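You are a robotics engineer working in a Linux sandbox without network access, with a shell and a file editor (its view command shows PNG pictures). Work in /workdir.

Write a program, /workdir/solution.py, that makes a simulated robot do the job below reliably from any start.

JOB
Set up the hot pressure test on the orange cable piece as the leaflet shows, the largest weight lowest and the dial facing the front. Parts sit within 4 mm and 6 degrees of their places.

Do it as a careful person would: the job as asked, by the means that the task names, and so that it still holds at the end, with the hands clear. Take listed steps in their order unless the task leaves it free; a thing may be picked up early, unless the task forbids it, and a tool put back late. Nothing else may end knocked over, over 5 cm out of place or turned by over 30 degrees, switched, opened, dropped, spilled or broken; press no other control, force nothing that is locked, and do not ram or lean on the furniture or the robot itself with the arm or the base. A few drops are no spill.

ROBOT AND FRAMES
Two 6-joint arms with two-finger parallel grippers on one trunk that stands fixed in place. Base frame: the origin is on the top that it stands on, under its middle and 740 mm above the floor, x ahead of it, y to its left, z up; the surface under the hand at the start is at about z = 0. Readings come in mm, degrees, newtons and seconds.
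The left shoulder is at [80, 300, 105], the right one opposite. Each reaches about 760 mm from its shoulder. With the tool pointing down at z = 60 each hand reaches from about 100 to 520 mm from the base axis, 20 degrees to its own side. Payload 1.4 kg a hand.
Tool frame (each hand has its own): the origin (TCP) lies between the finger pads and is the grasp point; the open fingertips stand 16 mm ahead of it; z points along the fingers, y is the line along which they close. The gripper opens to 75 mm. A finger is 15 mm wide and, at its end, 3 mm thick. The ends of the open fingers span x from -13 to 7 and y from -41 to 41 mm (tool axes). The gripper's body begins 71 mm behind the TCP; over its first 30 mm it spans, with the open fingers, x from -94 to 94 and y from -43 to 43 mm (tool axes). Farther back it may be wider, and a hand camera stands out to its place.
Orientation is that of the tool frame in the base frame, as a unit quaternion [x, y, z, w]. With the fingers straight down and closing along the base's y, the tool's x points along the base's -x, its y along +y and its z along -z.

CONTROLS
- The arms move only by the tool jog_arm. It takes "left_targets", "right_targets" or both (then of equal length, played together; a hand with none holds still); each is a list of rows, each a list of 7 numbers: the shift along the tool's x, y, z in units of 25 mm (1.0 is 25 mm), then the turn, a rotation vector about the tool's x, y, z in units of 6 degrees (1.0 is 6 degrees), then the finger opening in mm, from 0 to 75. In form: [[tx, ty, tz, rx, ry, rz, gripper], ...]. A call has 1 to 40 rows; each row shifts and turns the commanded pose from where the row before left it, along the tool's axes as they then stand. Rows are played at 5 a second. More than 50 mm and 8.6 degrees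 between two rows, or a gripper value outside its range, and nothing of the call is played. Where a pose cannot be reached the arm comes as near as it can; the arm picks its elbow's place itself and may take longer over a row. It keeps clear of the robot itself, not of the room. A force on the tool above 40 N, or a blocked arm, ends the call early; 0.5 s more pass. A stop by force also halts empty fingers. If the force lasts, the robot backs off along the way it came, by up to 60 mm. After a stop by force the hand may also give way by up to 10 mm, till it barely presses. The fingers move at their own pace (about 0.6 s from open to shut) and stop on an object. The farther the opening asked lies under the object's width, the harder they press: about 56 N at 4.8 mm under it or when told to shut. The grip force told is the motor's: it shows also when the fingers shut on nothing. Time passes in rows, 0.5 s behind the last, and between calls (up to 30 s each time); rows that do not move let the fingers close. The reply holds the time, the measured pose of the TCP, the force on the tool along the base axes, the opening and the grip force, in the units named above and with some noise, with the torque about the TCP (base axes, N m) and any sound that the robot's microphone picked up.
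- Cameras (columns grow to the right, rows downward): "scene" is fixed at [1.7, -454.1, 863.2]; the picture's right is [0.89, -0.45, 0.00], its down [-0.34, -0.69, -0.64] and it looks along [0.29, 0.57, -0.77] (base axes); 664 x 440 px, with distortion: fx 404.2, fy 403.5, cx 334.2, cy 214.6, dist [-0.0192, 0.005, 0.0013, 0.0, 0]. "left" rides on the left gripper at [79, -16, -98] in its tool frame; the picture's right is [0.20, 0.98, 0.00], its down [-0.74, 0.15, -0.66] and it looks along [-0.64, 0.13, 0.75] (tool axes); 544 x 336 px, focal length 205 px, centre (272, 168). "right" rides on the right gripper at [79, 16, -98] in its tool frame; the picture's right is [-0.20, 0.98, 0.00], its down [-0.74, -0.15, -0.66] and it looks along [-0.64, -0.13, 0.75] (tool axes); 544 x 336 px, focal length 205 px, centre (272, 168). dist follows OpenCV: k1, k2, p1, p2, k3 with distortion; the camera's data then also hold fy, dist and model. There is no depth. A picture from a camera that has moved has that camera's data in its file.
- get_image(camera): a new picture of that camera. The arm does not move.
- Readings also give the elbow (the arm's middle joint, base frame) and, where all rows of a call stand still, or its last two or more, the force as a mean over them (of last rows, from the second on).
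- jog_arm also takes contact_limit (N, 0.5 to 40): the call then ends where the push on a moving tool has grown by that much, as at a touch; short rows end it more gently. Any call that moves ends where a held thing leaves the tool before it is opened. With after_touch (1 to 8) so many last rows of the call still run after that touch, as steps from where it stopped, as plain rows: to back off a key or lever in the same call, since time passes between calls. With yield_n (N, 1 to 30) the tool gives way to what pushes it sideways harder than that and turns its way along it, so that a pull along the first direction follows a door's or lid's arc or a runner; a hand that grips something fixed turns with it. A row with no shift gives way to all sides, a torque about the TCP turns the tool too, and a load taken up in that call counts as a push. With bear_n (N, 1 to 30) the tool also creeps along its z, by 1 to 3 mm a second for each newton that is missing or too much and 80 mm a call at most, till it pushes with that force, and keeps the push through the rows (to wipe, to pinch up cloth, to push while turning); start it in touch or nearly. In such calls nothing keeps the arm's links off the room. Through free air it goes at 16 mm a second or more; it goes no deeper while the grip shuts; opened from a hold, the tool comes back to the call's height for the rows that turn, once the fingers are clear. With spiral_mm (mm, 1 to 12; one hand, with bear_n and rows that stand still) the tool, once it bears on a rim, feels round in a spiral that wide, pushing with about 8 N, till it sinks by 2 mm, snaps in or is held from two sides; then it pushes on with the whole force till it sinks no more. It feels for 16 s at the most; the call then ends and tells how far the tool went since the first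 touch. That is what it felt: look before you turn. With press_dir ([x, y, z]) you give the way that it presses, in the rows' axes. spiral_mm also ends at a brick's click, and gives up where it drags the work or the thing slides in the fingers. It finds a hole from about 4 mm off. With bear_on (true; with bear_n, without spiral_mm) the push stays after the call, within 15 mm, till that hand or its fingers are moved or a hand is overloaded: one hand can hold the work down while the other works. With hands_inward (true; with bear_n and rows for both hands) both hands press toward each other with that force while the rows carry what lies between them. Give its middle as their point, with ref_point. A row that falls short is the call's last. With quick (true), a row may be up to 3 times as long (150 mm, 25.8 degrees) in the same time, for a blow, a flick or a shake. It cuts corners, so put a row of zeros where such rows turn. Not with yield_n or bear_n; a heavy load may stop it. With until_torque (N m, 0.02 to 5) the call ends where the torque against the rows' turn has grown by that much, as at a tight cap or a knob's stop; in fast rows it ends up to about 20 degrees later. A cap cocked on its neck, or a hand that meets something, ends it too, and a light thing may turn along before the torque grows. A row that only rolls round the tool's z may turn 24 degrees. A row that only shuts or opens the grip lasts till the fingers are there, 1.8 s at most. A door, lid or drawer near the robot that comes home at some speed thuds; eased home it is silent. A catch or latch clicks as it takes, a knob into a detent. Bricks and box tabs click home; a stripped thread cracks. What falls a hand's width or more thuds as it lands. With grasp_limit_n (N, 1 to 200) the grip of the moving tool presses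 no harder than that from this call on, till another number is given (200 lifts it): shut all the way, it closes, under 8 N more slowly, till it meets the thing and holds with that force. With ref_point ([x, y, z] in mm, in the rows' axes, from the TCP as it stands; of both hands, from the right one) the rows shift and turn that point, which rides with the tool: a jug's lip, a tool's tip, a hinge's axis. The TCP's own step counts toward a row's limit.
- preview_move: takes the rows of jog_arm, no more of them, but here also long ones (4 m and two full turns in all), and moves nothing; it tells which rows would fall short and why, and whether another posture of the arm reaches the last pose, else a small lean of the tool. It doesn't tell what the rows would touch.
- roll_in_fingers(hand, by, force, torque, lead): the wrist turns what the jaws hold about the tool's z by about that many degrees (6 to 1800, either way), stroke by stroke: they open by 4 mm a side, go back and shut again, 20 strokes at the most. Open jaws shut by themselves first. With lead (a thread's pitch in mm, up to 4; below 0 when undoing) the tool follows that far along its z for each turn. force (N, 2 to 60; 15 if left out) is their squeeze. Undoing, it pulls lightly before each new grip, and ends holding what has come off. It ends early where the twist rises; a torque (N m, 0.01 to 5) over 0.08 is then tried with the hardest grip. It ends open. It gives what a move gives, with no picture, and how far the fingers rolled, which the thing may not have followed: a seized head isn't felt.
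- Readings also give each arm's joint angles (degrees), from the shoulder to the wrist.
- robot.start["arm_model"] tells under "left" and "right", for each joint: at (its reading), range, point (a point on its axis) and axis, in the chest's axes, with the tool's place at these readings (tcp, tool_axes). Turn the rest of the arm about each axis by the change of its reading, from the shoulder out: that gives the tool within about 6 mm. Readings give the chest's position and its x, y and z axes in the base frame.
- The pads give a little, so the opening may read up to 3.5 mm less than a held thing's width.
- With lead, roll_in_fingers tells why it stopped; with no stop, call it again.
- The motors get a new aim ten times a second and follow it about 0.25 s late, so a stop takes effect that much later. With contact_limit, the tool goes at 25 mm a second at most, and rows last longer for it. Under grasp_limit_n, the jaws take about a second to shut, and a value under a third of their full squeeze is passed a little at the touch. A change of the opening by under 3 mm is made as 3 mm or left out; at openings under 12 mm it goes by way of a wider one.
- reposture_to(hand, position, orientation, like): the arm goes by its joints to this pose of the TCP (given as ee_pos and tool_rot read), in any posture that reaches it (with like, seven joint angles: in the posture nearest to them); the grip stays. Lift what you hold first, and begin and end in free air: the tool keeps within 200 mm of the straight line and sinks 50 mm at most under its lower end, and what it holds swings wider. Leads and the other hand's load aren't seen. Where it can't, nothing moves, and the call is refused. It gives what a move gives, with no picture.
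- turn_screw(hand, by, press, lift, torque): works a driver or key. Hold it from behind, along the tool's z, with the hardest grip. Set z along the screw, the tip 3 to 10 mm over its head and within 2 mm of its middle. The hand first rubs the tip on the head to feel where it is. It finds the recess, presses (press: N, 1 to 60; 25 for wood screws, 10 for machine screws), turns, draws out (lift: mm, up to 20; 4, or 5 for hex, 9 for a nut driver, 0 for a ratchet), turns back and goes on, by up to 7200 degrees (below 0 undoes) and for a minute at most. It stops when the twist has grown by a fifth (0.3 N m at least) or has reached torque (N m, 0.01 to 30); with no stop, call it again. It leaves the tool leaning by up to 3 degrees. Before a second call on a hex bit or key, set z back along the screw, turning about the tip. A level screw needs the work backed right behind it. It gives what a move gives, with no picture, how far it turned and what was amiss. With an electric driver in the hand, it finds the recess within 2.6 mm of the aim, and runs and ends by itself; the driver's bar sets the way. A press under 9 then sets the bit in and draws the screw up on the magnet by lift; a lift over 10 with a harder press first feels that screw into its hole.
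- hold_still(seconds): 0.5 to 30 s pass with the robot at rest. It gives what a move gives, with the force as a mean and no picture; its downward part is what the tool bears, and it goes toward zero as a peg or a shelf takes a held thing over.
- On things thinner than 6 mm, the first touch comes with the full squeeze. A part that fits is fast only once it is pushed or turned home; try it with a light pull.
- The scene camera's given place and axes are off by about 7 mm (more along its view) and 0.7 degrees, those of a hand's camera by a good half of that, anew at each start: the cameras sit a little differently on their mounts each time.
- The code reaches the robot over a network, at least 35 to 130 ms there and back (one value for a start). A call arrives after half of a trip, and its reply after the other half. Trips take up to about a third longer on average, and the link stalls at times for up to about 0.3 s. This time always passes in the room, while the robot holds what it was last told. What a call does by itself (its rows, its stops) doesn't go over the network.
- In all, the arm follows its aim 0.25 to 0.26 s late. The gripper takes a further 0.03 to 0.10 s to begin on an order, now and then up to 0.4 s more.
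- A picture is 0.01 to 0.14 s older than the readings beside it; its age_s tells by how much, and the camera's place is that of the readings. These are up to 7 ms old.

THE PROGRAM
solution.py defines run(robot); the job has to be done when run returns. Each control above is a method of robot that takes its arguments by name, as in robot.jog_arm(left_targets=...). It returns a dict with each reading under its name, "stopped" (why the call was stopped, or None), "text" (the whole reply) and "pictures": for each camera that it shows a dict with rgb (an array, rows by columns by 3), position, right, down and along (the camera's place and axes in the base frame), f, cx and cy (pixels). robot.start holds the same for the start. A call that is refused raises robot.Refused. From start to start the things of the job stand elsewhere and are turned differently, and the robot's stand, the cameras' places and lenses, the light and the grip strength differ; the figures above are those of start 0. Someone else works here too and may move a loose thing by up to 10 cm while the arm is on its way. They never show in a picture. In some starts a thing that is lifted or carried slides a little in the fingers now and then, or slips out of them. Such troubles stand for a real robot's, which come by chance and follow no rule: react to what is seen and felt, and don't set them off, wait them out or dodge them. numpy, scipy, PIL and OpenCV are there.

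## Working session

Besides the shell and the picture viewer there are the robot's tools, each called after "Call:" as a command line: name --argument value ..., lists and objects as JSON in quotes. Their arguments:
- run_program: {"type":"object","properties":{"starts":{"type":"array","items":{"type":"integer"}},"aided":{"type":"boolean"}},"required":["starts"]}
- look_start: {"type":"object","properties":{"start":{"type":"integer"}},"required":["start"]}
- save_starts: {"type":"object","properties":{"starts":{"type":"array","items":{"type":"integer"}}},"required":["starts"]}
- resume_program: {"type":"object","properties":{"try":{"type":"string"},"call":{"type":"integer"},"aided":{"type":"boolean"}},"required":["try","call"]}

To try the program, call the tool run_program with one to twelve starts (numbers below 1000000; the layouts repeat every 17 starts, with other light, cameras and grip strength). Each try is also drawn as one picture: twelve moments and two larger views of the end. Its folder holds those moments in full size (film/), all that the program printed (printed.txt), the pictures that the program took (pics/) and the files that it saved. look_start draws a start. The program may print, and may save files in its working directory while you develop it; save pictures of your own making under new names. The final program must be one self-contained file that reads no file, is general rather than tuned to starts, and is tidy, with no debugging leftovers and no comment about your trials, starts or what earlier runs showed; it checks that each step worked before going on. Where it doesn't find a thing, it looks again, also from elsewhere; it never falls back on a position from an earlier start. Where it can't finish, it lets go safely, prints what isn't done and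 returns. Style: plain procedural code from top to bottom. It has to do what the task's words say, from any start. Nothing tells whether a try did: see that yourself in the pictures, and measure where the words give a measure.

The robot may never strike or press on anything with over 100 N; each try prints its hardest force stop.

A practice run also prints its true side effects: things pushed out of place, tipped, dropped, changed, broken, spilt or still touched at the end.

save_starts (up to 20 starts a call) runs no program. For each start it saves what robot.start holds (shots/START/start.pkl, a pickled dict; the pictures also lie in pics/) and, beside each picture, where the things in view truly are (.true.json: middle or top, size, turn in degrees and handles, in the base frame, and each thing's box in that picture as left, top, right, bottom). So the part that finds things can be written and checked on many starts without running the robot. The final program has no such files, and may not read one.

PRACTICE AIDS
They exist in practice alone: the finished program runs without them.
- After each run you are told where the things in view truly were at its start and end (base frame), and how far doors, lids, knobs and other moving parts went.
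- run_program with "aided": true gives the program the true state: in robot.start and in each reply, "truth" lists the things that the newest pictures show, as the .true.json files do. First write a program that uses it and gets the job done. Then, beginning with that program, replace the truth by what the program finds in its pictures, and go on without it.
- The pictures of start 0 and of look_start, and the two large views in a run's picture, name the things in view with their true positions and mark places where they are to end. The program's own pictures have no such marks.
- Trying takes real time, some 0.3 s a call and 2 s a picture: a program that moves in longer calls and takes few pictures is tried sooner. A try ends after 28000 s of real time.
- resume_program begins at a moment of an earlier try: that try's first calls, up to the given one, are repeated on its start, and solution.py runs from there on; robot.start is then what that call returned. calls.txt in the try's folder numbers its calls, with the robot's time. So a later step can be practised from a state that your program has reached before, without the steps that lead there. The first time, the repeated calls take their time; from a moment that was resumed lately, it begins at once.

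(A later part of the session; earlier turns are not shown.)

```bash
cd /workdir; wc -l src/*; cat src/a_geom.py
```

```text
  377 src/a_geom.py
  625 src/b_see.py
  283 src/c_move.py
  579 src/d_job.py
 1864 total
"""Set up the hot pressure test rig: rods, cable, yoke, three weights, bridge and dial gauge.

The wrist cameras fit the outlines of the parts. One Kalman filter holds the places of all things
together with the errors of both arms and cameras. Units are mm and degrees; poses are 4 x 4 matrices,
and most functions also take stacks of them.
"""
from functools import cache

import cv2
import numpy as np
from scipy.ndimage import distance_transform_edt
from scipy.spatial import ConvexHull
from scipy.spatial.transform import Rotation


# ---------------------------------------------------------------- poses

def unit(v):
    return v / (np.linalg.norm(v, axis=-1, keepdims=True) + 1e-12)


def frame(position, rotation=np.eye(3)):
    position = np.asarray(position, float)
    pose = np.zeros(np.broadcast_shapes(position.shape[:-1], rotation.shape[:-2]) + (4, 4))
    pose[..., :3, :3], pose[..., :3, 3], pose[..., 3, 3] = rotation, position, 1
    return pose


def shift(x=0, y=0, z=0):
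    return frame(np.stack(np.broadcast_arrays(x, y, z), -1))


def turn(axis, degrees):
    angle = np.radians(degrees)
    i, j = {'x': (1, 2), 'y': (2, 0), 'z': (0, 1)}[axis]
    pose = np.tile(np.eye(4), np.shape(angle) + (1, 1))
    pose[..., i, i] = pose[..., j, j] = np.cos(angle)
    pose[..., j, i], pose[..., i, j] = np.sin(angle), -np.sin(angle)
    return pose


def inverse(pose):
    back = np.swapaxes(pose[..., :3, :3], -1, -2)
    return frame(-(back @ pose[..., :3, 3:])[..., 0], back)


def carry(pose, points):
    return np.asarray(points) @ np.swapaxes(pose[..., :3, :3], -1, -2) + pose[..., None, :3, 3]


def moved(pose, step):
    """The pose shifted by step[:3] and turned by step[3:] about its own origin, in its parent's axes."""
    step = np.asarray(step, float)
    spin = Rotation.from_rotvec(np.radians(step[..., 3:]).reshape(-1, 3)).as_matrix()
    return frame(pose[..., :3, 3] + step[..., :3], spin.reshape(step.shape[:-1] + (3, 3)) @ pose[..., :3, :3])


def step_between(start, end):
    spin = end[..., :3, :3] @ np.swapaxes(start[..., :3, :3], -1, -2)
    angles = np.degrees(Rotation.from_matrix(spin.reshape(-1, 3, 3)).as_rotvec())
    return np.concatenate([end[..., :3, 3] - start[..., :3, 3], angles.reshape(spin.shape[:-1])], -1)


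def nudge(step):
    return moved(np.eye(4), step)


def straight(start, end, pace=12, spin=4):
    """Poses on the straight way from start (left out) to end."""
    step = step_between(start, end)
    count = int(max(np.linalg.norm(step[:3]) / pace, np.linalg.norm(step[3:]) / spin)) + 1
    return moved(start, np.outer(np.arange(1, count + 1) / count, step))


# ---------------------------------------------------------------- shapes

TABLE, BLUE, RED, ORANGE, BRASS, WOOD, STEEL, PALE, DARK, MIRROR, ROBOT = range(11)
BOX_EDGES = [(0, 1), (2, 3), (4, 5), (6, 7), (0, 2), (1, 3), (4, 6), (5, 7), (0, 4), (1, 5), (2, 6), (3, 7)]


def hull(corners, colour, edges=()):
    corners = np.array(corners, float)
    return dict(planes=np.unique(ConvexHull(corners).equations.round(6), axis=0), corners=corners, colour=colour,
                lines=[corners[list(edge)] for edge in edges])


def box(xs, ys, zs, colour):
    return hull([[x, y, z] for x in xs for y in ys for z in zs], colour, BOX_EDGES)


def cylinder(start, end, radius, colour, bore=0, rims=(0, 1)):
    start, end = np.array(start, float), np.array(end, float)
    w = unit(end - start)
    u = unit(np.cross(w, [0.36, 0.48, 0.8]))
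    axes = np.array([u, np.cross(w, u), w])
    angles = np.arange(12) * np.pi / 6
    ring = radius * np.c_[np.cos(angles), np.sin(angles)] @ axes[:2]
    return dict(start=start, length=np.linalg.norm(end - start), axes=axes, radius=radius, bore=bore, rims=rims,
                colour=colour, corners=np.vstack([start + ring, end + ring]))


def post(x, low, high, radius, colour, bore=0, rims=(0, 1)):
    return cylinder([x, 0, low], [x, 0, high], radius, colour, bore, rims)


def vee_half(side):
    section = ((0, 12), (16, 12), (16, 43), (13, 43), (0, 30))
    edges = [(2, 3), (4, 5), (6, 7), (2, 4), (3, 5), (6, 8), (7, 9)]
    return hull([[side * x, y, z] for x, z in section for y in (-28, 28)], STEEL, edges)


ROD = [post(0, 0, 137, 6, STEEL), post(0, 137, 153, 4, STEEL, rims=(1,))]
SHAPES = {
    'base': [box((-85, 85), (-50, 50), (3, 12), BLUE), vee_half(-1), vee_half(1),
             post(-55, 12, 41.3, 12.8, BLUE, 6.6), post(55, 12, 41.3, 12.8, BLUE, 6.6)],
    'holder': [box((-90, 90), (-35, 35), (0, 48), WOOD)],
    'rest': [box((-115, 115), (-40, 40), (0, 12), WOOD)],
    'bridge': [box((-70, 70), (-12, 12), (0, 12), RED), post(0, 12, 22, 8.5, BRASS, 5),
               post(-55, 11.9, 12.1, 5.2, MIRROR, rims=(1,)), post(55, 11.9, 12.1, 5.2, MIRROR, rims=(1,))],
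    'cable': [cylinder([-50, 0, 0], [50, 0, 0], 11, ORANGE), cylinder([-50.1, 0, 0], [50.1, 0, 0], 9.5, STEEL)],
    'yoke': [post(-55, 4.3, 33.7, 10.9, BRASS, 7), post(55, 4.3, 33.7, 10.9, BRASS, 7),
             box((-45.6, 45.6), (-11.4, 11.4), (12, 24), STEEL), post(0, 24, 74.3, 4.9, STEEL),
             box((-14, 14), (-0.5, 0.5), (0, 12), DARK)],
    'large weight': [post(0, 0, 12, 26, BRASS, 5.8)],
    'medium weight': [post(0, 0, 9.5, 21, BRASS, 5.8)],
    'small weight': [post(0, 0, 8, 16, BRASS, 5.8)],
    'gauge': [cylinder([0, -10, 21], [0, -5, 21], 26.5, DARK), cylinder([0, -10.1, 21], [0, -9, 21], 24, PALE),
              cylinder([0, -5, 21], [0, 9.9, 21], 25.4, MIRROR, rims=()),
              cylinder([0, 9.8, 21], [0, 10, 21], 25.5, PALE, rims=(1,)),
              post(0, -14, -4, 7, STEEL), post(0, -37, -14, 4, STEEL), post(0, -54, -37, 1.75, STEEL),
              post(0, 46, 54, 3.5, STEEL)],
    'outer rod': ROD,
    'inner rod': ROD,
}
NAMES = list(SHAPES)
FIXTURES = ('base', 'holder', 'rest')
RODS = ('outer rod', 'inner rod')
WEIGHTS = ('large weight', 'medium weight', 'small weight')

# One finger in sections along the tool's z: z, far x, near x and thickness.
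FINGER = np.array([[16.5, -7, 6.5, 2.5], [-10.7, -20, 6.5, 7.2], [-47, -56, 6.5, 22.5], [-66, -94, 6.5, 26]])
HAND_BODY = [box((-90, 10), (-62, 62), (-96, -62), ROBOT), post(-44, -190, -96, 32, ROBOT)]
FRAMEWORK = [post(-20, 0, 900, 30, ROBOT), post(-20, 0, 100, 46, ROBOT), box((-75, 35), (-55, 55), (0, 6), ROBOT)] + [
    cylinder([60, y, 0], [60, y, top], radius, ROBOT) for y in (-300, 300) for radius, top in ((56, 45), (42, 150))]


def hand_shape(gap):
    return HAND_BODY + [
        hull([[x, side * (gap / 2 + y), z] for z, far, near, thick in FINGER[k:k + 2]
              for x in (far, near) for y in (0, thick)], ROBOT) for side in (-1, 1) for k in range(3)]


def distance(solid, points):
    """Roughly how far the points lie outside the solid; below 0 inside."""
    if 'planes' in solid:
        return (points @ solid['planes'][:, :3].T + solid['planes'][:, 3]).max(-1)
    local = (points - solid['start']) @ solid['axes'].T
    return np.maximum(np.hypot(local[..., 0], local[..., 1]) - solid['radius'],
                      np.abs(local[..., 2] - solid['length'] / 2) - solid['length'] / 2)


def entry(solid, eye, rays, grow):
    """The t at which eye + t * ray enters the solid, or infinity."""
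    with np.errstate(all='ignore'):
        if 'planes' in solid:
            planes = solid['planes']
            slope = rays @ planes[:, :3].T
            t = (grow - planes[:, :3] @ eye - planes[:, 3]) / slope
            near, far = np.where(slope < 0, t, -np.inf).max(1), np.where(slope >= 0, t, np.inf).min(1)
        else:
            e, d = solid['axes'] @ (eye - solid['start']), rays @ solid['axes'].T
            a, b = d[:, 0] ** 2 + d[:, 1] ** 2, d[:, :2] @ e[:2]
            root = np.sqrt(b * b - a * (e[:2] @ e[:2] - (solid['radius'] + grow) ** 2))
            foot, top = (-grow - e[2]) / d[:, 2], (solid['length'] + grow - e[2]) / d[:, 2]
            near = np.maximum((-b - root) / a, np.minimum(foot, top))
            far = np.minimum((root - b) / a, np.maximum(foot, top))
        return np.where((near < far) & (near > 0), near, np.inf)


def outline(shape, eye, spacing):
    """Points on the edges, rims and flanks of a shape as seen from eye, their directions and their solids."""
    points, directions, ends = [], [], []
    for solid in shape:
        lines = list(solid.get('lines', ()))
        if solid.get('rims'):
            u, v, w = solid['axes']
            for radius in filter(None, (solid['radius'], solid['bore'])):
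                angles = np.linspace(0, 2 * np.pi, max(int(6.3 * radius / spacing), 10), endpoint=False)[:, None]
                for rim in solid['rims']:
                    points.append(solid['start'] + rim * solid['length'] * w
                                  + radius * (np.cos(angles) * u + np.sin(angles) * v))
                    directions.append(np.cos(angles) * v - np.sin(angles) * u)
            x, y, _ = solid['axes'] @ (eye - solid['start'])
            for side in (-1, 1):
                angle = np.arctan2(y, x) + side * np.arccos(min(solid['radius'] / (np.hypot(x, y) + 1e-9), 1))
                foot = solid['start'] + solid['radius'] * (np.cos(angle) * u + np.sin(angle) * v)
                lines.append((foot, foot + solid['length'] * w))
        for a, b in lines:
            count = int(np.linalg.norm(b - a) / spacing + 0.5)
            points.append(a + np.outer((np.arange(count) + 0.5) / max(count, 1), b - a))
            directions.append(np.tile(unit(b - a), (count, 1)))
        ends.append(sum(map(len, points)))
    return np.vstack(points), np.vstack(directions), np.searchsorted(ends, np.arange(ends[-1]), 'right')


def corners(shape):
    return np.vstack([solid['corners'] for solid in shape])


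# ---------------------------------------------------------------- the arms

SIDE = {'left': 1, 'right': -1}
LOWEST = np.array([-148, -88, 2, -88, -88, -118.])
HIGHEST = np.array([148, 118, 175, 88, 88, 118.])
FLANGE = turn('y', 90) @ shift(44, 0, 166.3)
DOWN = turn('y', 180)


def arm_foot(hand):
    return shift(60, 300 * SIDE[hand])


def links(q):
    """Frames of shoulder, elbow, wrist, hand and tool over the arm's foot, for joint angles q."""
    shoulder = turn('z', q[..., 0]) @ shift(20, 0, 105) @ turn('y', q[..., 1])
    elbow = shoulder @ shift(z=264) @ turn('y', q[..., 2] - 90)
    wrist = elbow @ shift(245, 0, 60) @ turn('y', q[..., 3])
    hand = wrist @ shift(74) @ turn('z', q[..., 4])
    return shoulder, elbow, wrist, hand, hand @ turn('x', q[..., 5]) @ FLANGE


def joint_angles(tool):
    """Joint angles for a tool pose over the arm's foot; NaN where it is out of reach."""
    hand = tool @ inverse(FLANGE)
    x, y, z = np.moveaxis(hand[..., :3, 3], -1, 0)
    swing = np.degrees(np.arctan2(y, x))
    local = turn('z', -swing) @ hand
    yaw = np.degrees(np.arcsin(np.clip(local[..., 1, 0], -1, 1)))
    pitch = np.arctan2(-local[..., 2, 0], local[..., 0, 0])
    roll = np.degrees(np.arctan2(-local[..., 1, 2], local[..., 1, 1]))
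    out, up = np.hypot(x, y) - 20 - 74 * np.cos(pitch), z - 105 + 74 * np.sin(pitch)
    upper, lower = 264, np.hypot(245, 60)
    with np.errstate(invalid='ignore'):
        bend = np.arccos((out ** 2 + up ** 2 - upper ** 2 - lower ** 2) / (2 * upper * lower))
    lift = np.degrees(np.arctan2(out, up) - np.arctan2(lower * np.sin(bend), upper + lower * np.cos(bend)))
    elbow = np.degrees(bend + np.arctan2(60, 245))
    return np.stack([swing, lift, elbow, np.degrees(pitch) + 90 - lift - elbow, yaw, roll], -1)


def joint_room(q):
    return np.nan_to_num(np.minimum(q - LOWEST, HIGHEST - q).min(-1), nan=-99)


def gravity_torques(q):
    frames = links(q)
    at = [f[..., :3, 3] for f in frames]
    masses = [(1.3, (at[0] + at[1]) / 2), (1.0, (at[1] + at[2]) / 2), (0.45, (at[2] + at[3]) / 2),
              (1.1, 0.72 * at[3] + 0.28 * at[4])]
    torques = np.zeros(np.shape(q))
    for k, axis in enumerate((1, 1, 1, 2)):
        moment = sum(mass * (centre - at[k]) for mass, centre in masses[k:]) * 9.81e-3
        torques[..., k + 1] = moment[..., 0] * frames[k][..., 1, axis] - moment[..., 1] * frames[k][..., 0, axis]
    return torques


# ---------------------------------------------------------------- the filter

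# Each arm's errors: foot, joint zeros, sag per N m, what wanders with the posture, and the camera's seat.
FOOT, ZERO, SAG, WANDER, SEAT = (slice(k, k + 6) for k in range(0, 30, 6))
ARM_SPREAD = np.array([7, 7, 4, .7, .7, .7] + [1.5] * 6 + [0, .15, .25, .5, .5, 0]
                      + [.7, .7, .7, .17, .17, .17] + [3, 3, 5, .3, .3, .3])
SLOT = {'left': slice(0, 30), 'right': slice(30, 60)}
SLOT.update({name: slice(60 + 6 * k, 66 + 6 * k) for k, name in enumerate(NAMES)})
MEAN = np.zeros(60 + 6 * len(NAMES))
COVARIANCE = np.diag(np.r_[ARM_SPREAD, ARM_SPREAD, np.zeros(6 * len(NAMES))] ** 2)
ARMS = {}
THINGS = {}


def true_tool(hand, q, state=MEAN):
    errors = state[..., SLOT[hand]]
    bent = q + errors[..., ZERO] + errors[..., SAG] * gravity_torques(q)
    return arm_foot(hand) @ nudge(errors[..., FOOT]) @ links(bent)[-1] @ nudge(errors[..., WANDER])


def angles_for(hand, tool):
    """The joint readings at which the tool truly has this pose."""
    errors = MEAN[SLOT[hand]]
    q = joint_angles(inverse(arm_foot(hand) @ nudge(errors[FOOT])) @ tool @ inverse(nudge(errors[WANDER])))
    q = q - errors[ZERO]
    return q - errors[SAG] * gravity_torques(q - errors[SAG] * gravity_torques(q))


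def pose_of(name, state=MEAN):
    """Where a hand or a thing is. Each thing is kept relative to what bears it."""
    if name is None:
        return np.eye(4)
    if name in ARMS:
        return true_tool(name, ARMS[name]['q'], state)
    thing = THINGS[name]
    return pose_of(thing['on'], state) @ moved(thing['pose'], state[..., SLOT[name]])


def camera_seat(hand, state=MEAN):
    return ARMS[hand]['seat'] @ nudge(state[..., SLOT[hand]][..., SEAT])


def camera_of(hand, state=MEAN):
    return pose_of(hand, state) @ camera_seat(hand, state)


def put(name, on, pose, spread):
    """Start anew with a thing at this pose on its bearer, with this uncertainty."""
    THINGS.setdefault(name, {}).update(on=on, pose=pose, lost=False)
    MEAN[SLOT[name]] = COVARIANCE[SLOT[name]] = COVARIANCE[:, SLOT[name]] = 0
    loosen(name, spread)


def loosen(name, spread):
    COVARIANCE[SLOT[name], SLOT[name]] += np.diag(np.square(spread, dtype=float))


def linearised(pose_function):
    """A pose as the filter expects it, and how it changes with each entry of the state."""
    poses = pose_function(MEAN + np.vstack([np.zeros(len(MEAN)), 0.01 * np.eye(len(MEAN))]))
    return poses[0], step_between(poses[0], poses[1:]).T / 0.01


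def absorb(slopes, information, pull, floor):
    """Kalman update by a measured pose, trusted no further than the spread floor."""
    cap = np.linalg.inv(np.eye(6) + information @ floor)
    information, pull = cap @ information, cap @ pull
    cross = COVARIANCE @ slopes.T
    gain = cross @ np.linalg.inv(np.eye(6) + information @ slopes @ cross)
    MEAN[:] += gain @ pull
    COVARIANCE[:] -= gain @ information @ cross.T
    COVARIANCE[:] = (COVARIANCE + COVARIANCE.T) / 2


def note_tool(hand, tool):
    """Note an arm's reading. What was learnt in one posture fades with the way gone since."""
    arm = ARMS[hand]
    q = joint_angles(inverse(arm_foot(hand)) @ tool)
    keep = np.exp(-np.linalg.norm(q - arm.get('q', q)) / 90)
    index = np.arange(len(MEAN))[SLOT[hand]][WANDER]
    MEAN[index] *= keep
    COVARIANCE[index] *= keep
    COVARIANCE[:, index] *= keep
    COVARIANCE[index, index] += (1 - keep ** 2) * ARM_SPREAD[WANDER] ** 2
    arm.update(q=q, reading=tool)


def take_readings(reply):
    for hand, arm in ARMS.items():
        note_tool(hand, frame(reply[hand + '_ee_pos'], Rotation.from_quat(reply[hand + '_tool_rot']).as_matrix()))
        arm.update(gap=reply[hand + '_finger_gap'], force=np.array(reply[hand + '_wrist_force']))


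def camera_reading(picture):
    axes = np.array([picture['right'], picture['down'], picture['along']]).T
    return frame(picture['position'], Rotation.from_matrix(axes).as_matrix())


def set_up(start):
    ARMS.update(left={}, right={})
    take_readings(start)
    for hand, arm in ARMS.items():
        picture = start['pictures'][hand]
        arm.update(seat=inverse(arm['reading']) @ camera_reading(picture), command=arm['reading'],
                   opening=75, lens=(picture['f'], picture['cx'] - 0.5, picture['cy'] - 0.5))


def arm_shape(hand):
    """The links of an arm as it stands, in the base frame."""
    at = [(arm_foot(hand) @ f)[:3, 3] for f in links(ARMS[hand]['q'])[:4]] + [camera_of(hand)[:3, 3]]
    return [cylinder(a - 25 * unit(b - a), b + 25 * unit(b - a), radius, ROBOT)
            for a, b, radius in zip(at, at[1:], (50, 50, 42, 25))]
```

```bash
cd /workdir; cat src/b_see.py
```

```text
# ---------------------------------------------------------------- pictures

def ramp(values, zero, one):
    return np.clip((values - zero) / (one - zero), 0, 1)


def project(hand, points):
    focal, cx, cy = ARMS[hand]['lens']
    return points[..., :2] / np.maximum(points[..., 2:], 1) * focal + [cx, cy]


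def rays_through(hand, pixels):
    focal, cx, cy = ARMS[hand]['lens']
    return np.concatenate([(pixels - [cx, cy]) / focal, np.ones(pixels.shape[:-1] + (1,))], -1)


def on_level(hand, pixels, height):
    """Where the rays through these pixels meet a level plane, and how far they go to it."""
    camera = camera_of(hand)
    rays = unit(rays_through(hand, pixels)) @ camera[:3, :3].T
    way = (height - camera[2, 3]) / np.minimum(rays[..., 2], -1e-3)
    return camera[:3, 3] + way[..., None] * rays, np.abs(way)


def develop(hand, rgb):
    """A picture with maps of how well each pixel suits each colour, white-balanced on the green top."""
    soft = cv2.GaussianBlur(rgb.astype(np.float32), (0, 0), 0.6) + 1
    pixels = np.dstack(np.meshgrid(np.arange(0, rgb.shape[1], 4), np.arange(0, rgb.shape[0], 4)))
    sample = soft[::4, ::4]
    green = (sample[..., 1] > np.maximum(1.04 * sample[..., 2], sample[..., 0])) & (sample[..., 1] > 55)
    green &= (on_level(hand, pixels, 0)[1] < 600) & (sample[..., 2] > 0.6 * sample[..., 1])
    if green.sum() > 200:
        ARMS[hand]['top colour'] = np.median(sample[green], 0)
    balanced = soft * np.float32([115, 145, 120] / ARMS[hand].get('top colour', np.array([115, 145, 120])))
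    hue, saturation, value = cv2.split(cv2.cvtColor(balanced, cv2.COLOR_RGB2HSV))
    hue = (hue + 30) % 360 - 30
    vivid = ramp(saturation, 0.22, 0.36) * ramp(saturation * value, 7, 16)

    def band(a, b, c, d):
        return vivid * np.minimum(ramp(hue, a, b), ramp(hue, d, c))

    maps = np.zeros((ROBOT + 1,) + hue.shape, np.float32)
    tint = np.log(balanced / np.float32([115, 145, 120]))
    off = np.hypot(tint[..., 0] - tint[..., 1], tint[..., 2] - tint[..., 1])
    maps[TABLE] = ramp(off, 0.2, 0.09) * ramp(value, 70, 100)
    maps[BLUE] = band(175, 195, 235, 250)
    maps[RED] = band(-25, -15, 7, 12)
    maps[ORANGE] = band(4, 9, 21, 26)
    maps[WOOD] = np.maximum(band(19, 24, 37, 43), band(19, 24, 50, 65) * ramp(value, 130, 100))
    maps[BRASS] = band(30, 36, 66, 85)
    maps[STEEL] = np.clip(1 - maps[TABLE] - np.maximum(maps[BLUE], band(-25, -15, 66, 85)), 0, 1)
    maps[PALE] = maps[STEEL] * ramp(value, 75, 110)
    maps[DARK] = ramp(value, 90, 55)
    return dict(hand=hand, soft=soft * np.float32(145 / np.median(soft[..., 1].max(1))), maps=maps)


def in_picture(picture, pixels, border=3):
    height, width = picture['soft'].shape[:2]
    return ((pixels > border) & (pixels < [width - 1 - border, height - 1 - border])).all(-1)


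def suits(picture, colour, pixels):
    _, height, width = picture['maps'].shape
    at = np.rint(pixels).astype(int)
    return picture['maps'][colour, at[..., 1].clip(0, height - 1), at[..., 0].clip(0, width - 1)]


def scenery(hand, names):
    """What the camera has before it: shape, pose in the camera, and the margin that it hides."""
    back = inverse(camera_of(hand))
    other = 'left' if hand == 'right' else 'right'
    scene = [(hand_shape(ARMS[h]['gap']), back @ pose_of(h), margin) for h, margin in ((hand, 1.5), (other, 10))]
    return scene + [(FRAMEWORK + arm_shape(other), back, 8)] + [
        (SHAPES[name], back @ pose_of(name), -0.3) for name in names]


def cast(scene, rays):
    """How far along each ray the first solid lies, and its colour."""
    nearest, colours = np.full(len(rays), np.inf), np.full(len(rays), TABLE)
    slopes = rays[:, :2] / rays[:, 2:]
    for shape, pose, grow in scene:
        eye, local = inverse(pose)[:3, 3], rays @ pose[:3, :3]
        for solid in shape:
            ends = carry(pose, solid['corners'])
            span = ends[:, :2] / np.maximum(ends[:, 2:], 1)
            if (ends[:, 2].max() < 0 or (span.min(0) > slopes.max(0) + 0.05).any()
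                    or (span.max(0) < slopes.min(0) - 0.05).any()):
                continue
            t = entry(solid, eye, local, grow)
            colours[t < nearest] = solid['colour']
            nearest = np.minimum(nearest, t)
    return nearest, colours


def silhouette(picture, shape, pose):
    """Mask of the pixels that a shape takes up at this pose in the camera, with a small margin."""
    mask = np.zeros(picture['soft'].shape[:2], np.uint8)
    for ends in (carry(pose, solid['corners']) for solid in shape):
        if ends[:, 2].min() > 5:
            cv2.fillConvexPoly(mask, cv2.convexHull(np.rint(project(picture['hand'], ends)).astype(np.int32)), 1)
    return widened(mask, 2)


def widened(mask, pixels):
    return cv2.dilate(np.uint8(mask), np.ones((2 * pixels + 1, 2 * pixels + 1))) > 0


def covered(picture, names):
    """Mask of the pixels that the robot and these things take up."""
    hand = picture['hand']
    height, width = picture['soft'].shape[:2]
    if 'robot' not in picture:
        pixels = np.dstack(np.meshgrid(np.arange(1.5, width, 4), np.arange(1.5, height, 4)))
        hit = np.isfinite(cast(scenery(hand, []), rays_through(hand, pixels.reshape(-1, 2)))[0])
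        picture['robot'] = widened(cv2.resize(np.uint8(hit.reshape(pixels.shape[:2])), (width, height)), 2)
    return np.any([picture['robot']] + [silhouette(picture, shape, pose) for shape, pose, _ in scenery(hand, names)[3:]], 0)


def backdrop(picture, taken):
    """Mask of the stretches without green that are too wide to be a part, such as the leaflet and the wall."""
    hand, (height, width) = picture['hand'], taken.shape
    scale = on_level(hand, np.dstack(np.meshgrid(np.arange(width), np.arange(height))), 0)[1] / ARMS[hand]['lens'][0]
    green = cv2.morphologyEx(np.uint8(picture['maps'][TABLE] > 0.5), cv2.MORPH_OPEN, np.ones((3, 3))) > 0
    core = (distance_transform_edt(~green) * scale > 48) & ~taken
    return distance_transform_edt(~core) * scale < 52


def contour(picture, shape, pose, scene):
    """The visible outline: points, normals in the picture, the colours due on both sides, and the solids."""
    hand = picture['hand']
    spacing = max(np.linalg.norm(pose[:3, 3]), 100) / ARMS[hand]['lens'][0] * 2.5
    points, directions, solids = outline(shape, inverse(pose)[:3, 3], spacing)
    seen = carry(pose, points)
    pixels = project(hand, seen)
    along = project(hand, seen + 0.1 * directions @ pose[:3, :3].T) - pixels
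    normals = unit(along)[:, ::-1] * [1, -1]
    keep = np.flatnonzero((seen[:, 2] > 25) & in_picture(picture, pixels) & (np.hypot(*along.T) * seen[:, 2] > 4))
    sides = np.zeros((2, 0), int)
    if len(keep):
        rays = np.vstack([rays_through(hand, pixels[keep] + side * normals[keep]) * seen[keep, 2:]
                          for side in (0, -1.5, 1.5)])
        nearest, colours = (a.reshape(3, -1) for a in cast(scene + [(shape, pose, -0.3)], rays))
        clear = (nearest[0] > 1) & ((nearest[1:] > 1) | (colours[1:] != ROBOT)).all(0)
        keep, sides = keep[clear], colours[1:, clear]
    return points[keep], normals[keep], sides, solids[keep]


def find_edges(picture, pixels, normals, sides, reach):
    """Look along each normal for the edge: its offset in pixels and how convincing it is."""
    pitch = max(0.5, reach / 10)
    offsets = np.arange(-round(reach / pitch) - 5, round(reach / pitch) + 6) * pitch
    line = pixels[:, None] + offsets[:, None] * normals[:, None]
    profile = 0
    for aside in (-0.8, 0, 0.8):
        at = np.float32(line + aside * normals[:, None, ::-1] * [1, -1])
        profile = profile + cv2.remap(picture['soft'], at[..., 0], at[..., 1], cv2.INTER_CUBIC,
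                                      borderMode=cv2.BORDER_REPLICATE) / 3
    change = profile[:, 2:] - profile[:, :-2]
    grey = change.mean(2, keepdims=True)
    strength = np.sqrt(np.sum((change - 0.65 * grey) ** 2, 2))
    before, here, after = strength[:, 3:-5], strength[:, 4:-4], strength[:, 5:-3]
    lean = suits(picture, sides[0][:, None], line) - suits(picture, sides[1][:, None], line)
    count = here.shape[1]
    split = sum(lean[:, 5 - k:5 - k + count] - lean[:, 5 + k:5 + k + count] for k in (2, 3, 4)) / 3
    plain = (sides[0] == sides[1])[:, None]
    benefit = np.where((sides == STEEL).any(0), 0.55, 0.25)[:, None]
    merit = here / (here + 4) * np.where(plain, 0.5 * (reach < 5), np.clip(benefit + split, 0.05, 1))
    merit = merit * (here >= before) * (here >= after) * in_picture(picture, line[:, 5:-5], 1)
    best = np.arange(len(pixels)), (merit * np.exp(-(offsets[5:-5] / reach) ** 2)).argmax(1)
    fine = (before - after)[best] / np.minimum((before - 2 * here + after)[best], -1e-6)
    return offsets[5:-5][best[1]] + pitch / 2 * fine.clip(-1, 1), merit[best]


def pixel_slopes(hand, seen, normals, origin):
    """How far points move along their normals for each entry of a step about origin."""
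    push = np.c_[normals, -np.sum(normals * seen[:, :2], 1) / seen[:, 2]] * ARMS[hand]['lens'][0] / seen[:, 2:]
    return np.c_[push, np.radians(np.cross(seen - origin, push))]


def fit(picture, shape, start, prior, scene, widest=20):
    """Fit a shape's pose in the camera to the picture's edges, from start with covariance prior."""
    hand, pose, reach = picture['hand'], start, None
    firmness = np.linalg.inv(prior + 1e-6 * np.eye(6))
    for attempt in range(12):
        if attempt % 3 == 0:
            points, normals, sides, solids = contour(picture, shape, pose, scene)
        if len(points) < 12:
            return dict(count=0, score=0, evidence=0, pose=pose)
        seen = carry(pose, points)
        slopes = pixel_slopes(hand, seen, normals, pose[:3, 3])
        if reach is None:
            reach = np.clip(3 * np.sqrt(np.sum(slopes @ prior * slopes, 1).max()), 3, widest)
        offsets, merit = find_edges(picture, project(hand, seen), normals, sides, max(reach, 2))
        noise, step, gone = max(reach / 4, 0.4), np.zeros(6), step_between(start, pose)
        for _ in range(3):
            weights = merit ** 2 / (noise ** 2 + (offsets - slopes @ step) ** 2) / 2
            information, pull = slopes.T * weights @ slopes, slopes.T * weights @ offsets
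            step = np.linalg.solve(information + firmness, pull - firmness @ gone)
        pose = moved(pose, step)
        if reach < 1.3:
            break
        reach *= 0.85 if np.abs(slopes @ step).max() > reach / 2 else 0.6
    telling = (sides[0] != sides[1]) & (sides != MIRROR).all(0)
    match = ramp(merit * ramp(np.abs(offsets - slopes @ step), 1.5, 0.6), 0.15, 0.45)[telling]
    shares = np.bincount(solids[telling])[solids[telling]] ** -0.5
    return dict(pose=pose, information=information, pull=pull + information @ gone, count=len(match),
                score=match @ shares / (shares.sum() + 0.1), evidence=np.sum(match - 0.45), misfit=gone @ firmness @ gone)


def calibrate_seat(picture):
    """Learn where the camera sits from the outlines of the open fingers."""
    hand = picture['hand']
    strokes = [([6.4, 2.6, 17], [6.5, 7.4, -10.7], 6), ([6.5, 7.4, -10.7], [6.6, 22.5, -47.5], 14),
               ([-46, 0, -46], [-7.5, 0, 14], 14), ([6, -0.1, 16], [6.4, 2.6, 17], 1)]
    points, directions = [], []
    for side in (-1, 1):
        for a, b, count in strokes:
            a, b = ((np.array(p) + [0, ARMS[hand]['gap'] / 2, 0]) * [1, side, 1] for p in (a, b))
            points.append(a + np.outer((np.arange(count) + 1) / (count + 1), b - a))
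            directions.append(np.tile(side * unit(b - a), (count, 1)))
    points, directions = np.vstack(points), np.vstack(directions)
    start, by_state = linearised(lambda state: inverse(camera_seat(hand, state)))
    prior, pose, grey = by_state @ COVARIANCE @ by_state.T, start, picture['soft'].mean(2)
    firmness = np.linalg.inv(prior)
    for reach in (16, 12, 8, 5, 3, 2, 2):
        seen = carry(pose, points)
        pixels = project(hand, seen)
        normals = unit(project(hand, seen + 0.1 * directions @ pose[:3, :3].T) - pixels)[:, ::-1] * [-1, 1]
        slopes = pixel_slopes(hand, seen, normals, pose[:3, 3])
        reach = min(reach, 2 + 3 * np.sqrt(np.sum(slopes @ prior * slopes, 1).max()))
        along = np.arange(-reach - 1, reach + 1.1, 0.5)
        at = np.float32(pixels[:, None] + along[:, None] * normals[:, None])
        profile = cv2.remap(grey, at[..., 0], at[..., 1], cv2.INTER_CUBIC)
        rise = profile[:, 2:] - profile[:, :-2]
        before, here, after = rise[:, :-2], rise[:, 1:-1], rise[:, 2:]
        merit = np.maximum(here, 0) * (here >= before) * (here >= after) / (profile[:, :-4] + 20)
        best = np.arange(len(points)), merit.argmax(1)
        fine = (before - after)[best] / np.minimum((before - 2 * here + after)[best], -1e-6)
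        offsets, step, gone = along[2:-2][best[1]] + fine.clip(-1, 1) / 4, np.zeros(6), step_between(start, pose)
        for _ in range(4):
            weights = ramp(merit[best], 0.05, 0.3) / ((reach / 5) ** 2 + (offsets - slopes @ step) ** 2) / 2
            information, pull = slopes.T * weights @ slopes, slopes.T * weights @ offsets
            step = np.linalg.solve(information + firmness, pull - firmness @ gone)
        pose = moved(pose, step)
    if np.mean(np.abs(offsets - slopes @ step) < 0.6) > 0.6:
        absorb(by_state, information, pull + information @ gone, np.diag([.15, .15, .4, .1, .1, .1]) ** 2)


# ---------------------------------------------------------------- finding things

# How each thing may lie on the top, the colour to look for, and a point of it that has this colour.
UPRIGHT = np.eye(4)
LIES = {
    'base': [UPRIGHT], 'holder': [UPRIGHT], 'rest': [UPRIGHT],
    'bridge': [UPRIGHT, shift(z=12) @ turn('x', 90), shift(z=22) @ turn('x', 180)],
    'cable': [shift(z=31), shift(z=11)],
    'yoke': [UPRIGHT, turn('x', 20), shift(z=11.4) @ turn('x', 90)],
    'gauge': [shift(z=10) @ turn('x', -90), shift(z=10) @ turn('x', 90)],
}
LIES.update({name: [UPRIGHT] for name in WEIGHTS})
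LIES.update({name: [shift(z=6) @ turn('x', 90)] for name in RODS})
MARKS = {BLUE: ['base'], WOOD: ['holder', 'rest'], RED: ['bridge'], ORANGE: ['cable'],
         BRASS: ['yoke', *WEIGHTS], STEEL: ['gauge', *RODS]}
HOLES = dict(zip(RODS, (-60, -10)))
LABEL = np.array([[x, y, 12] for x in (-72, -62, -52, -42, -32) for y in (-43, -31)], float)
GRID = np.dstack(np.meshgrid(np.arange(-500, 1000, 10), np.arange(-1100, 1100, 10), [0], indexing='ij'))
FOOT_DISTANCE = np.hypot(GRID[..., 0] - 60, np.abs(GRID[..., 1]) - 300)
HOME = (FOOT_DISTANCE < 170) | ((np.abs(GRID[..., 0] - 170) < 320) & (np.abs(GRID[..., 1]) < 380))
WITHIN_REACH = ramp(FOOT_DISTANCE, 680, 560) * ramp(FOOT_DISTANCE, 50, 80)
ROOM = dict(looks=np.zeros(HOME.shape), green=np.zeros(HOME.shape), leads=np.zeros(HOME.shape),
            unseen=np.ones(HOME.shape), front=0, dropped=False)


def cells_of(points):
    cells = np.clip(np.rint((points - GRID[0, 0])[..., :2] / 10), 0, np.array(HOME.shape) - 1).astype(int)
< truncated lines 278-361 >
...e(picture, name):
    """A slide hardly shows on a held rod's flanks, so find its spigot between the fingers."""
    hand, shade = picture['hand'], np.log(picture['soft'].mean(2) + 8)
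    slides, pose = np.arange(-12, 52), inverse(camera_of(hand)) @ pose_of(name)
    x, y, _ = inverse(pose)[:3, 3]
    poses = pose @ turn('z', np.degrees(np.arctan2(y, x))) @ shift(0, np.linspace(-1.5, 1.5, 5)[:, None], 1 - slides)

    def contrast(start, end, across):
        sides = [np.float32(project(hand, carry(poses, np.linspace(start, end, 6) + side * np.array(across))))
                 for side in (-1, 1)]
        one, two = (cv2.remap(shade, *at.reshape(-1, 6, 2).transpose(2, 0, 1), cv2.INTER_LINEAR) for at in sides)
        return np.tanh(np.abs((one - two).mean(1)).reshape(5, -1) / 0.4 + 0.07)

    tip = contrast([0, -2, 153], [0, 2, 153], [0, 0, 1])
    flanks = [contrast([0, y, 140], [0, y, 150], [0, 0.8, 0]) for y in (-4, 4)]
    collar = np.maximum(*[contrast([4, -4, z], [4, 4, z], [0, 0, 0.8]) for z in (135.7, 137.2)])
    shoulder = np.maximum(*[contrast([0, y - 0.5, 137], [0, y + 0.5, 137], [0, 0, 1.2]) for y in (-5, 5)])
    scores = np.prod([tip, *flanks, collar, shoulder], 0).max(0) ** 0.2
    picture['slide'] = slides[scores.argmax()], scores.max(), scores[np.abs(slides) < 4].max()  # dev
    if pose_of(name)[2, 2] > 0.7 and scores.max() > max(0.68, 1.25 * scores[np.abs(slides) < 4].max()):
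        trace('      slid', *map(float, picture['slide']))  # dev
        displace(name, shift(z=-slides[scores.argmax()]))


def track(picture, name):
    """Fit a known thing where it is expected and learn from it. True, False, or None if it can't be told."""
    hand = picture['hand']
    start, slopes = expected_view(hand, name)
    far = np.linalg.norm(start[:3, 3])
    if far > 620:
        return None
    scene = scenery(hand, [other for other in present() if other != name])
    prior = slopes @ COVARIANCE @ slopes.T + trust_floor(name, start)
    vague = np.trace(prior[:3, :3]) > (far / 25) ** 2
    good = 0.65 if vague else 0.46 if name in ('gauge', *RODS) else 0.56
    result = fit(picture, SHAPES[name], start, prior, scene)
    own = slopes[:, SLOT[name]]
    wide = prior + own * stray_spread(name) ** 2 @ own.T
    seconds = [dict(fit(picture, SHAPES[name], start @ change, wide, scene), change=change)
               for change in strays(name, result)]
    second = max(seconds, key=lambda second: second['evidence'], default=result)
    if second['score'] > good + 0.08 and second['evidence'] > max(1.1 * result['evidence'], 3) + 4:
        trace('      strayed', name, second['change'][:3, 3], second['evidence'], result['evidence'], second['score'])  # dev
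        displace(name, second['change'])
        result, (start, slopes) = second, expected_view(hand, name)
    picture['fits'][name] = result
    if result['count'] < (45 if vague else 15):
        return None
    if result['score'] < good or result['misfit'] > 40:
        return False if result['count'] > 25 and result['score'] < good - 0.15 else None
    absorb(slopes, result['information'], result['pull'], trust_floor(name, start))
    return True


def guesses(picture, name, colour, pixels, taken):
    """The likeliest poses on the top of a thing that shows as this patch of colour."""
    hand, random = picture['hand'], np.random.default_rng(0)
    back = inverse(camera_of(hand))
    points, colours = FILLING[name]
    marked = points if colour == STEEL else points[colours == colour]
    found = []
    for odd, lie in enumerate(LIES[name][:1 if name in ('bridge', 'cable') and not ROOM['dropped'] else None]):
        poses = turn('z', random.uniform(0, 360, 1500)) @ lie
        anchors = carry(poses, random.choice(marked, 1500)[:, None])[:, 0]
        poses = frame(on_level(hand, random.choice(pixels, 1500), anchors[:, 2])[0] - anchors) @ poses
        for spread in (1, 0.4, 0):
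            at = project(hand, carry(back @ poses, points))
            known = in_picture(picture, at, 0)
            index = np.rint(np.where(known[..., None], at, 0)).astype(int)
            known &= ~taken[index[..., 1], index[..., 0]]
            agree = np.maximum(suits(picture, np.where(colours == MIRROR, STEEL, colours), at), suits(picture, colour, at))
            scores = np.where(known, agree, 0.6).mean(1)
            poses = poses[np.argsort(-scores)[:40]]
            if spread:
                poses = moved(np.repeat(poses, 12, 0), random.normal(size=(480, 6)) * [5, 5, 0, 0, 0, 8] * spread)
        middles = carry(poses, points).mean(1)
        apart = np.abs(step_between(poses[0], poses)[:, 5]) + np.linalg.norm(middles - middles[0], axis=1) > 25
        if scores.max() > 0.55:
            found += [(pose, odd > 0) for pose in [poses[0], *poses[apart][:int(name not in WEIGHTS)]]]
    return found


def try_poses(picture, name, poses):
    """Fits of a thing from these first poses, with their merit. What is partly hidden counts for less."""
    hand = picture['hand']
    scene, axes = scenery(hand, present()), np.kron(np.eye(2), camera_of(hand)[:3, :3].T)
    results = []
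    for pose, odd in poses:
        start, slopes = linearised(lambda state: inverse(camera_of(hand, state)) @ pose)
        prior = slopes @ COVARIANCE @ slopes.T + axes @ np.diag(np.square(lying_spread(name))) @ axes.T
        load = [(SHAPES[n], start @ inverse(pose_of(name)) @ pose_of(n), 1) for n in borne_by(name)]
        result = fit(picture, SHAPES[name], start, prior, scene + load, 9)
        seen = carry(result['pose'], FILLING[name][0])
        shown = np.mean(in_picture(picture, project(hand, seen)) & (cast(scene, seen)[0] > 1))
        shortfall = max(0, (0.9 if name in ('gauge', 'cable', *RODS) else 0.6) - shown)
        merit = result['score'] - 3 / (result['count'] + 5) - 2 * shortfall - 0.04 * odd
        results.append(dict(result, name=name, first=pose, merit=merit))
    return results


def convincing(picture, result):
    """Whether a fit may be taken for the thing. The holder is told from the yoke's rest by its rods."""
    name = result['name']
    if result['merit'] < (0.78 if name in ('rest', *RODS) else 0.62) or result['misfit'] > 20:
        return False
    if name == 'holder' and name not in THINGS:
        return bool(rods_in(picture, result['pose'], RODS))
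    if name in MARKS[STEEL]:
        mask = silhouette(picture, SHAPES[name], result['pose'])
        if np.mean((picture['maps'][PALE] * ~picture['robot'])[widened(mask, 4) & ~mask]) > 0.3:
            return False
    if ROOM['dropped'] and name not in FIXTURES:
        cells = cells_of(carry(camera_of(picture['hand']) @ result['pose'], FILLING[name][0]))
        return ROOM['space'][cells].min() > -15
    return True


def adopt(picture, result):
    """Enter a newly found thing, at the place of its fit."""
    name, first, hand = result['name'], result['first'], picture['hand']
    if name in THINGS and name in ('base', 'holder') and (pose_of(name)[:3, 0] @ first[:3, 0]) < 0:
        first, result['pose'] = first @ turn('z', 180), result['pose'] @ turn('z', 180)
    if name == 'holder' and 'rest' in THINGS and np.linalg.norm((pose_of('rest') - first)[:3, 3]) < 70:
        del THINGS['rest']
    put(name, None, first, lying_spread(name))
    ROOM['leads'][np.linalg.norm(GRID - first[:3, 3], axis=2) < 150] = 0
    start, slopes = expected_view(hand, name)
    absorb(slopes, result['information'], result['information'] @ step_between(start, result['pose']),
           trust_floor(name, start))
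    picture['fits'][name] = result
    picture['seen'][name] = True


def search(picture):
    """Look for the things that are not accounted for among the unexplained patches of colour."""
    hand, green = picture['hand'], picture['maps'][TABLE] > 0.5
    for colour, marked in MARKS.items():
        names = [name for name in marked if name in missing() and (name not in RODS or ROOM['dropped'])]
        if not names:
            continue
        doubtful = {'rest'} if colour == WOOD and 'holder' not in THINGS else set()
        taken = covered(picture, set(present()) - doubtful)
        if colour == STEEL:
            taken |= backdrop(picture, taken)
        patches = cv2.morphologyEx(np.uint8((picture['maps'][colour] > 0.5) & ~taken), cv2.MORPH_OPEN, np.ones((3, 3)))
        _, labels, stats, centres = cv2.connectedComponentsWithStats(patches)
        for k in np.argsort(-stats[1:, 4])[:14] + 1:
            patch = (labels == k) & ~taken
            spot, way = on_level(hand, centres[k], 10)
            area = patch.sum() * (way / ARMS[hand]['lens'][0]) ** 2
            ring = widened(patch, 6) & ~patch & ~taken
            if (way > 560 or patch.sum() < 25 or not 120 < area < (60000 if colour in (BLUE, WOOD) else 12000)
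                    or np.hypot(spot[0] - 60, abs(spot[1]) - 300) > 720 or green[ring].sum() < 0.15 * ring.sum()):
                continue
            pixels = np.argwhere(patch)[:, ::-1].astype(float)
            results = [result for name in names if name in missing()
                       for result in try_poses(picture, name, guesses(picture, name, colour, pixels, taken))]
            results.sort(key=lambda result: -result['merit'] - (result['name'] == 'holder'))
            picture['tried'] += results[:1]  # dev
            best = next((result for result in results if convincing(picture, result)), None)
            if best:
                adopt(picture, best)
                taken |= covered(picture, [best['name']])
            elif any(result['score'] > 0.6 for result in results):
                ROOM['leads'][np.linalg.norm(GRID - spot, axis=2) < 70] = 1


def rods_in(picture, holder, names):
    """The seats of these rods in the holder at this pose in the camera, if they show in its holes."""
    scene = scenery(picture['hand'], set(present()) - {'holder', 'rest'}) + [(SHAPES['holder'], holder, -0.3)]
    options = []
    for way in (1, -1):
        seats = {name: shift(way * HOLES[name], 0, 6) for name in names}
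        results = [fit(picture, ROD, holder @ seat, np.diag([5.] * 3 + [2.] * 3), scene, 6) for seat in seats.values()]
        options.append((min(result['score'] * (result['count'] > 25) for result in results), seats))
    (worse, _), (better, seats) = sorted(options, key=lambda option: option[0])
    return seats if better > 0.5 and better > worse + 0.15 else {}


def search_holder(picture):
    """Look for missing rods in the holder's holes."""
    names = [name for name in RODS if name in missing()]
    if names and picture['seen'].get('holder'):
        for name, seat in rods_in(picture, expected_view(picture['hand'], 'holder')[0], names).items():
            put(name, 'holder', seat, [1, 1, 0.5, 1.2, 1.2, 1])
            picture['seen'][name] = track(picture, name)


def read_label(picture):
    """Add up the evidence on which side of the base its yellow label is."""
    hand = picture['hand']
    scene = scenery(hand, present())
    for way in (1, -1):
        seen = carry(inverse(camera_of(hand)) @ pose_of('base'), LABEL * [way, way, 1])
        pixels = project(hand, seen)
        clear = in_picture(picture, pixels) & (cast(scene, seen)[0] > 1)
        ROOM['front'] += way * np.sum(clear * (suits(picture, BRASS, pixels) - suits(picture, BLUE, pixels)))


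def read_dial(picture):
    """The dial has ten numerals and the back is plain: turn the gauge round if it was taken the wrong way."""
    hand = picture['hand']
    pose = inverse(camera_of(hand)) @ pose_of('gauge') @ shift(z=21)
    eye, angles = inverse(pose)[:3, 3], np.radians(np.arange(0, 360, 6))
    rings = np.arange(14, 19)[:, None, None] * np.c_[np.cos(angles), 0 * angles, np.sin(angles)]
    seen = carry(pose, rings.reshape(-1, 3) + [0, 10 * np.sign(eye[1]), 0])
    pixels = project(hand, seen)
    clear = in_picture(picture, pixels) & (cast(scenery(hand, set(present()) - {'gauge'}), seen)[0] > 1)
    clear = clear.reshape(5, -1).all(0)
    shade = np.log(cv2.remap(picture['soft'][..., 1], *np.float32(pixels).T.reshape(2, 5, -1), cv2.INTER_LINEAR) + 1)
    ripple = np.clip(shade - (np.roll(shade, 3, 1) + np.roll(shade, -3, 1)) / 2, -0.2, 0.2)
    numerals = np.abs(ripple * clear @ np.exp(10j * angles)).max() / max(clear.sum(), 1)
    across = 34 * ARMS[hand]['lens'][0] * abs(eye[1]) / (eye @ eye)
    if clear.mean() > 0.6 and ((numerals > 0.04 and across > 8) if eye[1] > 0 else (numerals < 0.02 and across > 15)):
        trace('      gauge flipped', numerals, across)  # dev
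        displace('gauge', turn('z', 180))
        track(picture, 'gauge')


def map_room(picture):
    """Where the top has not shown green, a wall or the leaflet may stand: note how far each spot is from that."""
    hand = picture['hand']
    seen = carry(inverse(camera_of(hand)), GRID)
    pixels = project(hand, seen)
    far = np.linalg.norm(seen, axis=2)
    valid = (seen[..., 2] > 30) & (far < 8 * camera_of(hand)[2, 3]) & (far < 900) & in_picture(picture, pixels)
    index = np.rint(pixels[valid]).astype(int)
    valid[valid] = ~covered(picture, list(THINGS))[index[:, 1], index[:, 0]]
    ROOM['unseen'] *= 1 - 0.8 * valid * ramp(far, 600, 450)
    ROOM['looks'] += valid
    ROOM['green'] += valid & (suits(picture, TABLE, pixels) > 0.9)
    free = (ROOM['green'] > 0.25 * ROOM['looks']) | (HOME & (ROOM['looks'] == 0)) | (FOOT_DISTANCE < 120)
    for name in THINGS:
        if THINGS[name]['on'] is None:
            local = carry(inverse(pose_of(name)), GRID + [0, 0, 8])
            free |= np.min([distance(solid, local) for solid in SHAPES[name]], 0) < 25
    blocked = cv2.morphologyEx(np.uint8(~free), cv2.MORPH_CLOSE, np.ones((3, 3)))
    blocked = cv2.morphologyEx(blocked, cv2.MORPH_OPEN, np.ones((9, 9)))
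    ROOM['space'] = 10 * (distance_transform_edt(1 - blocked) - distance_transform_edt(blocked))


def interpret(hand, rgb):
    """Learn all that a picture of this hand tells. Gives, for each thing in view, whether it was where expected."""
    picture = dict(develop(hand, rgb), seen={}, fits={}, tried=[])
    arm = ARMS[hand]
    if arm['gap'] > 70 and arm.get('calibrations', 0) < 5:
        arm['calibrations'] = arm.get('calibrations', 0) + 1
        calibrate_seat(picture)
    COVARIANCE[SLOT[hand], SLOT[hand]] += np.diag(np.r_[0.01 * ARM_SPREAD[:18], 0.3 * ARM_SPREAD[WANDER], [0] * 6] ** 2)
    for name in set(RODS) & set(borne_by(hand)):
        check_slide(picture, name)
    seen = picture['seen']
    for name in [name for name in NAMES if name in THINGS] * 2:
        seen[name] = seen.get(name) or track(picture, name)
    for name in seen:
        if seen[name] or (seen[name] is False and THINGS[name]['on'] not in ('base', *ARMS)):
            THINGS[name]['lost'] = not any(seen[other] for other in (name, *borne_by(name)))
    search(picture)
    search_holder(picture)
    if seen.get('base'):
        read_label(picture)
    if seen.get('gauge'):
        read_dial(picture)
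    map_room(picture)
    return picture
```

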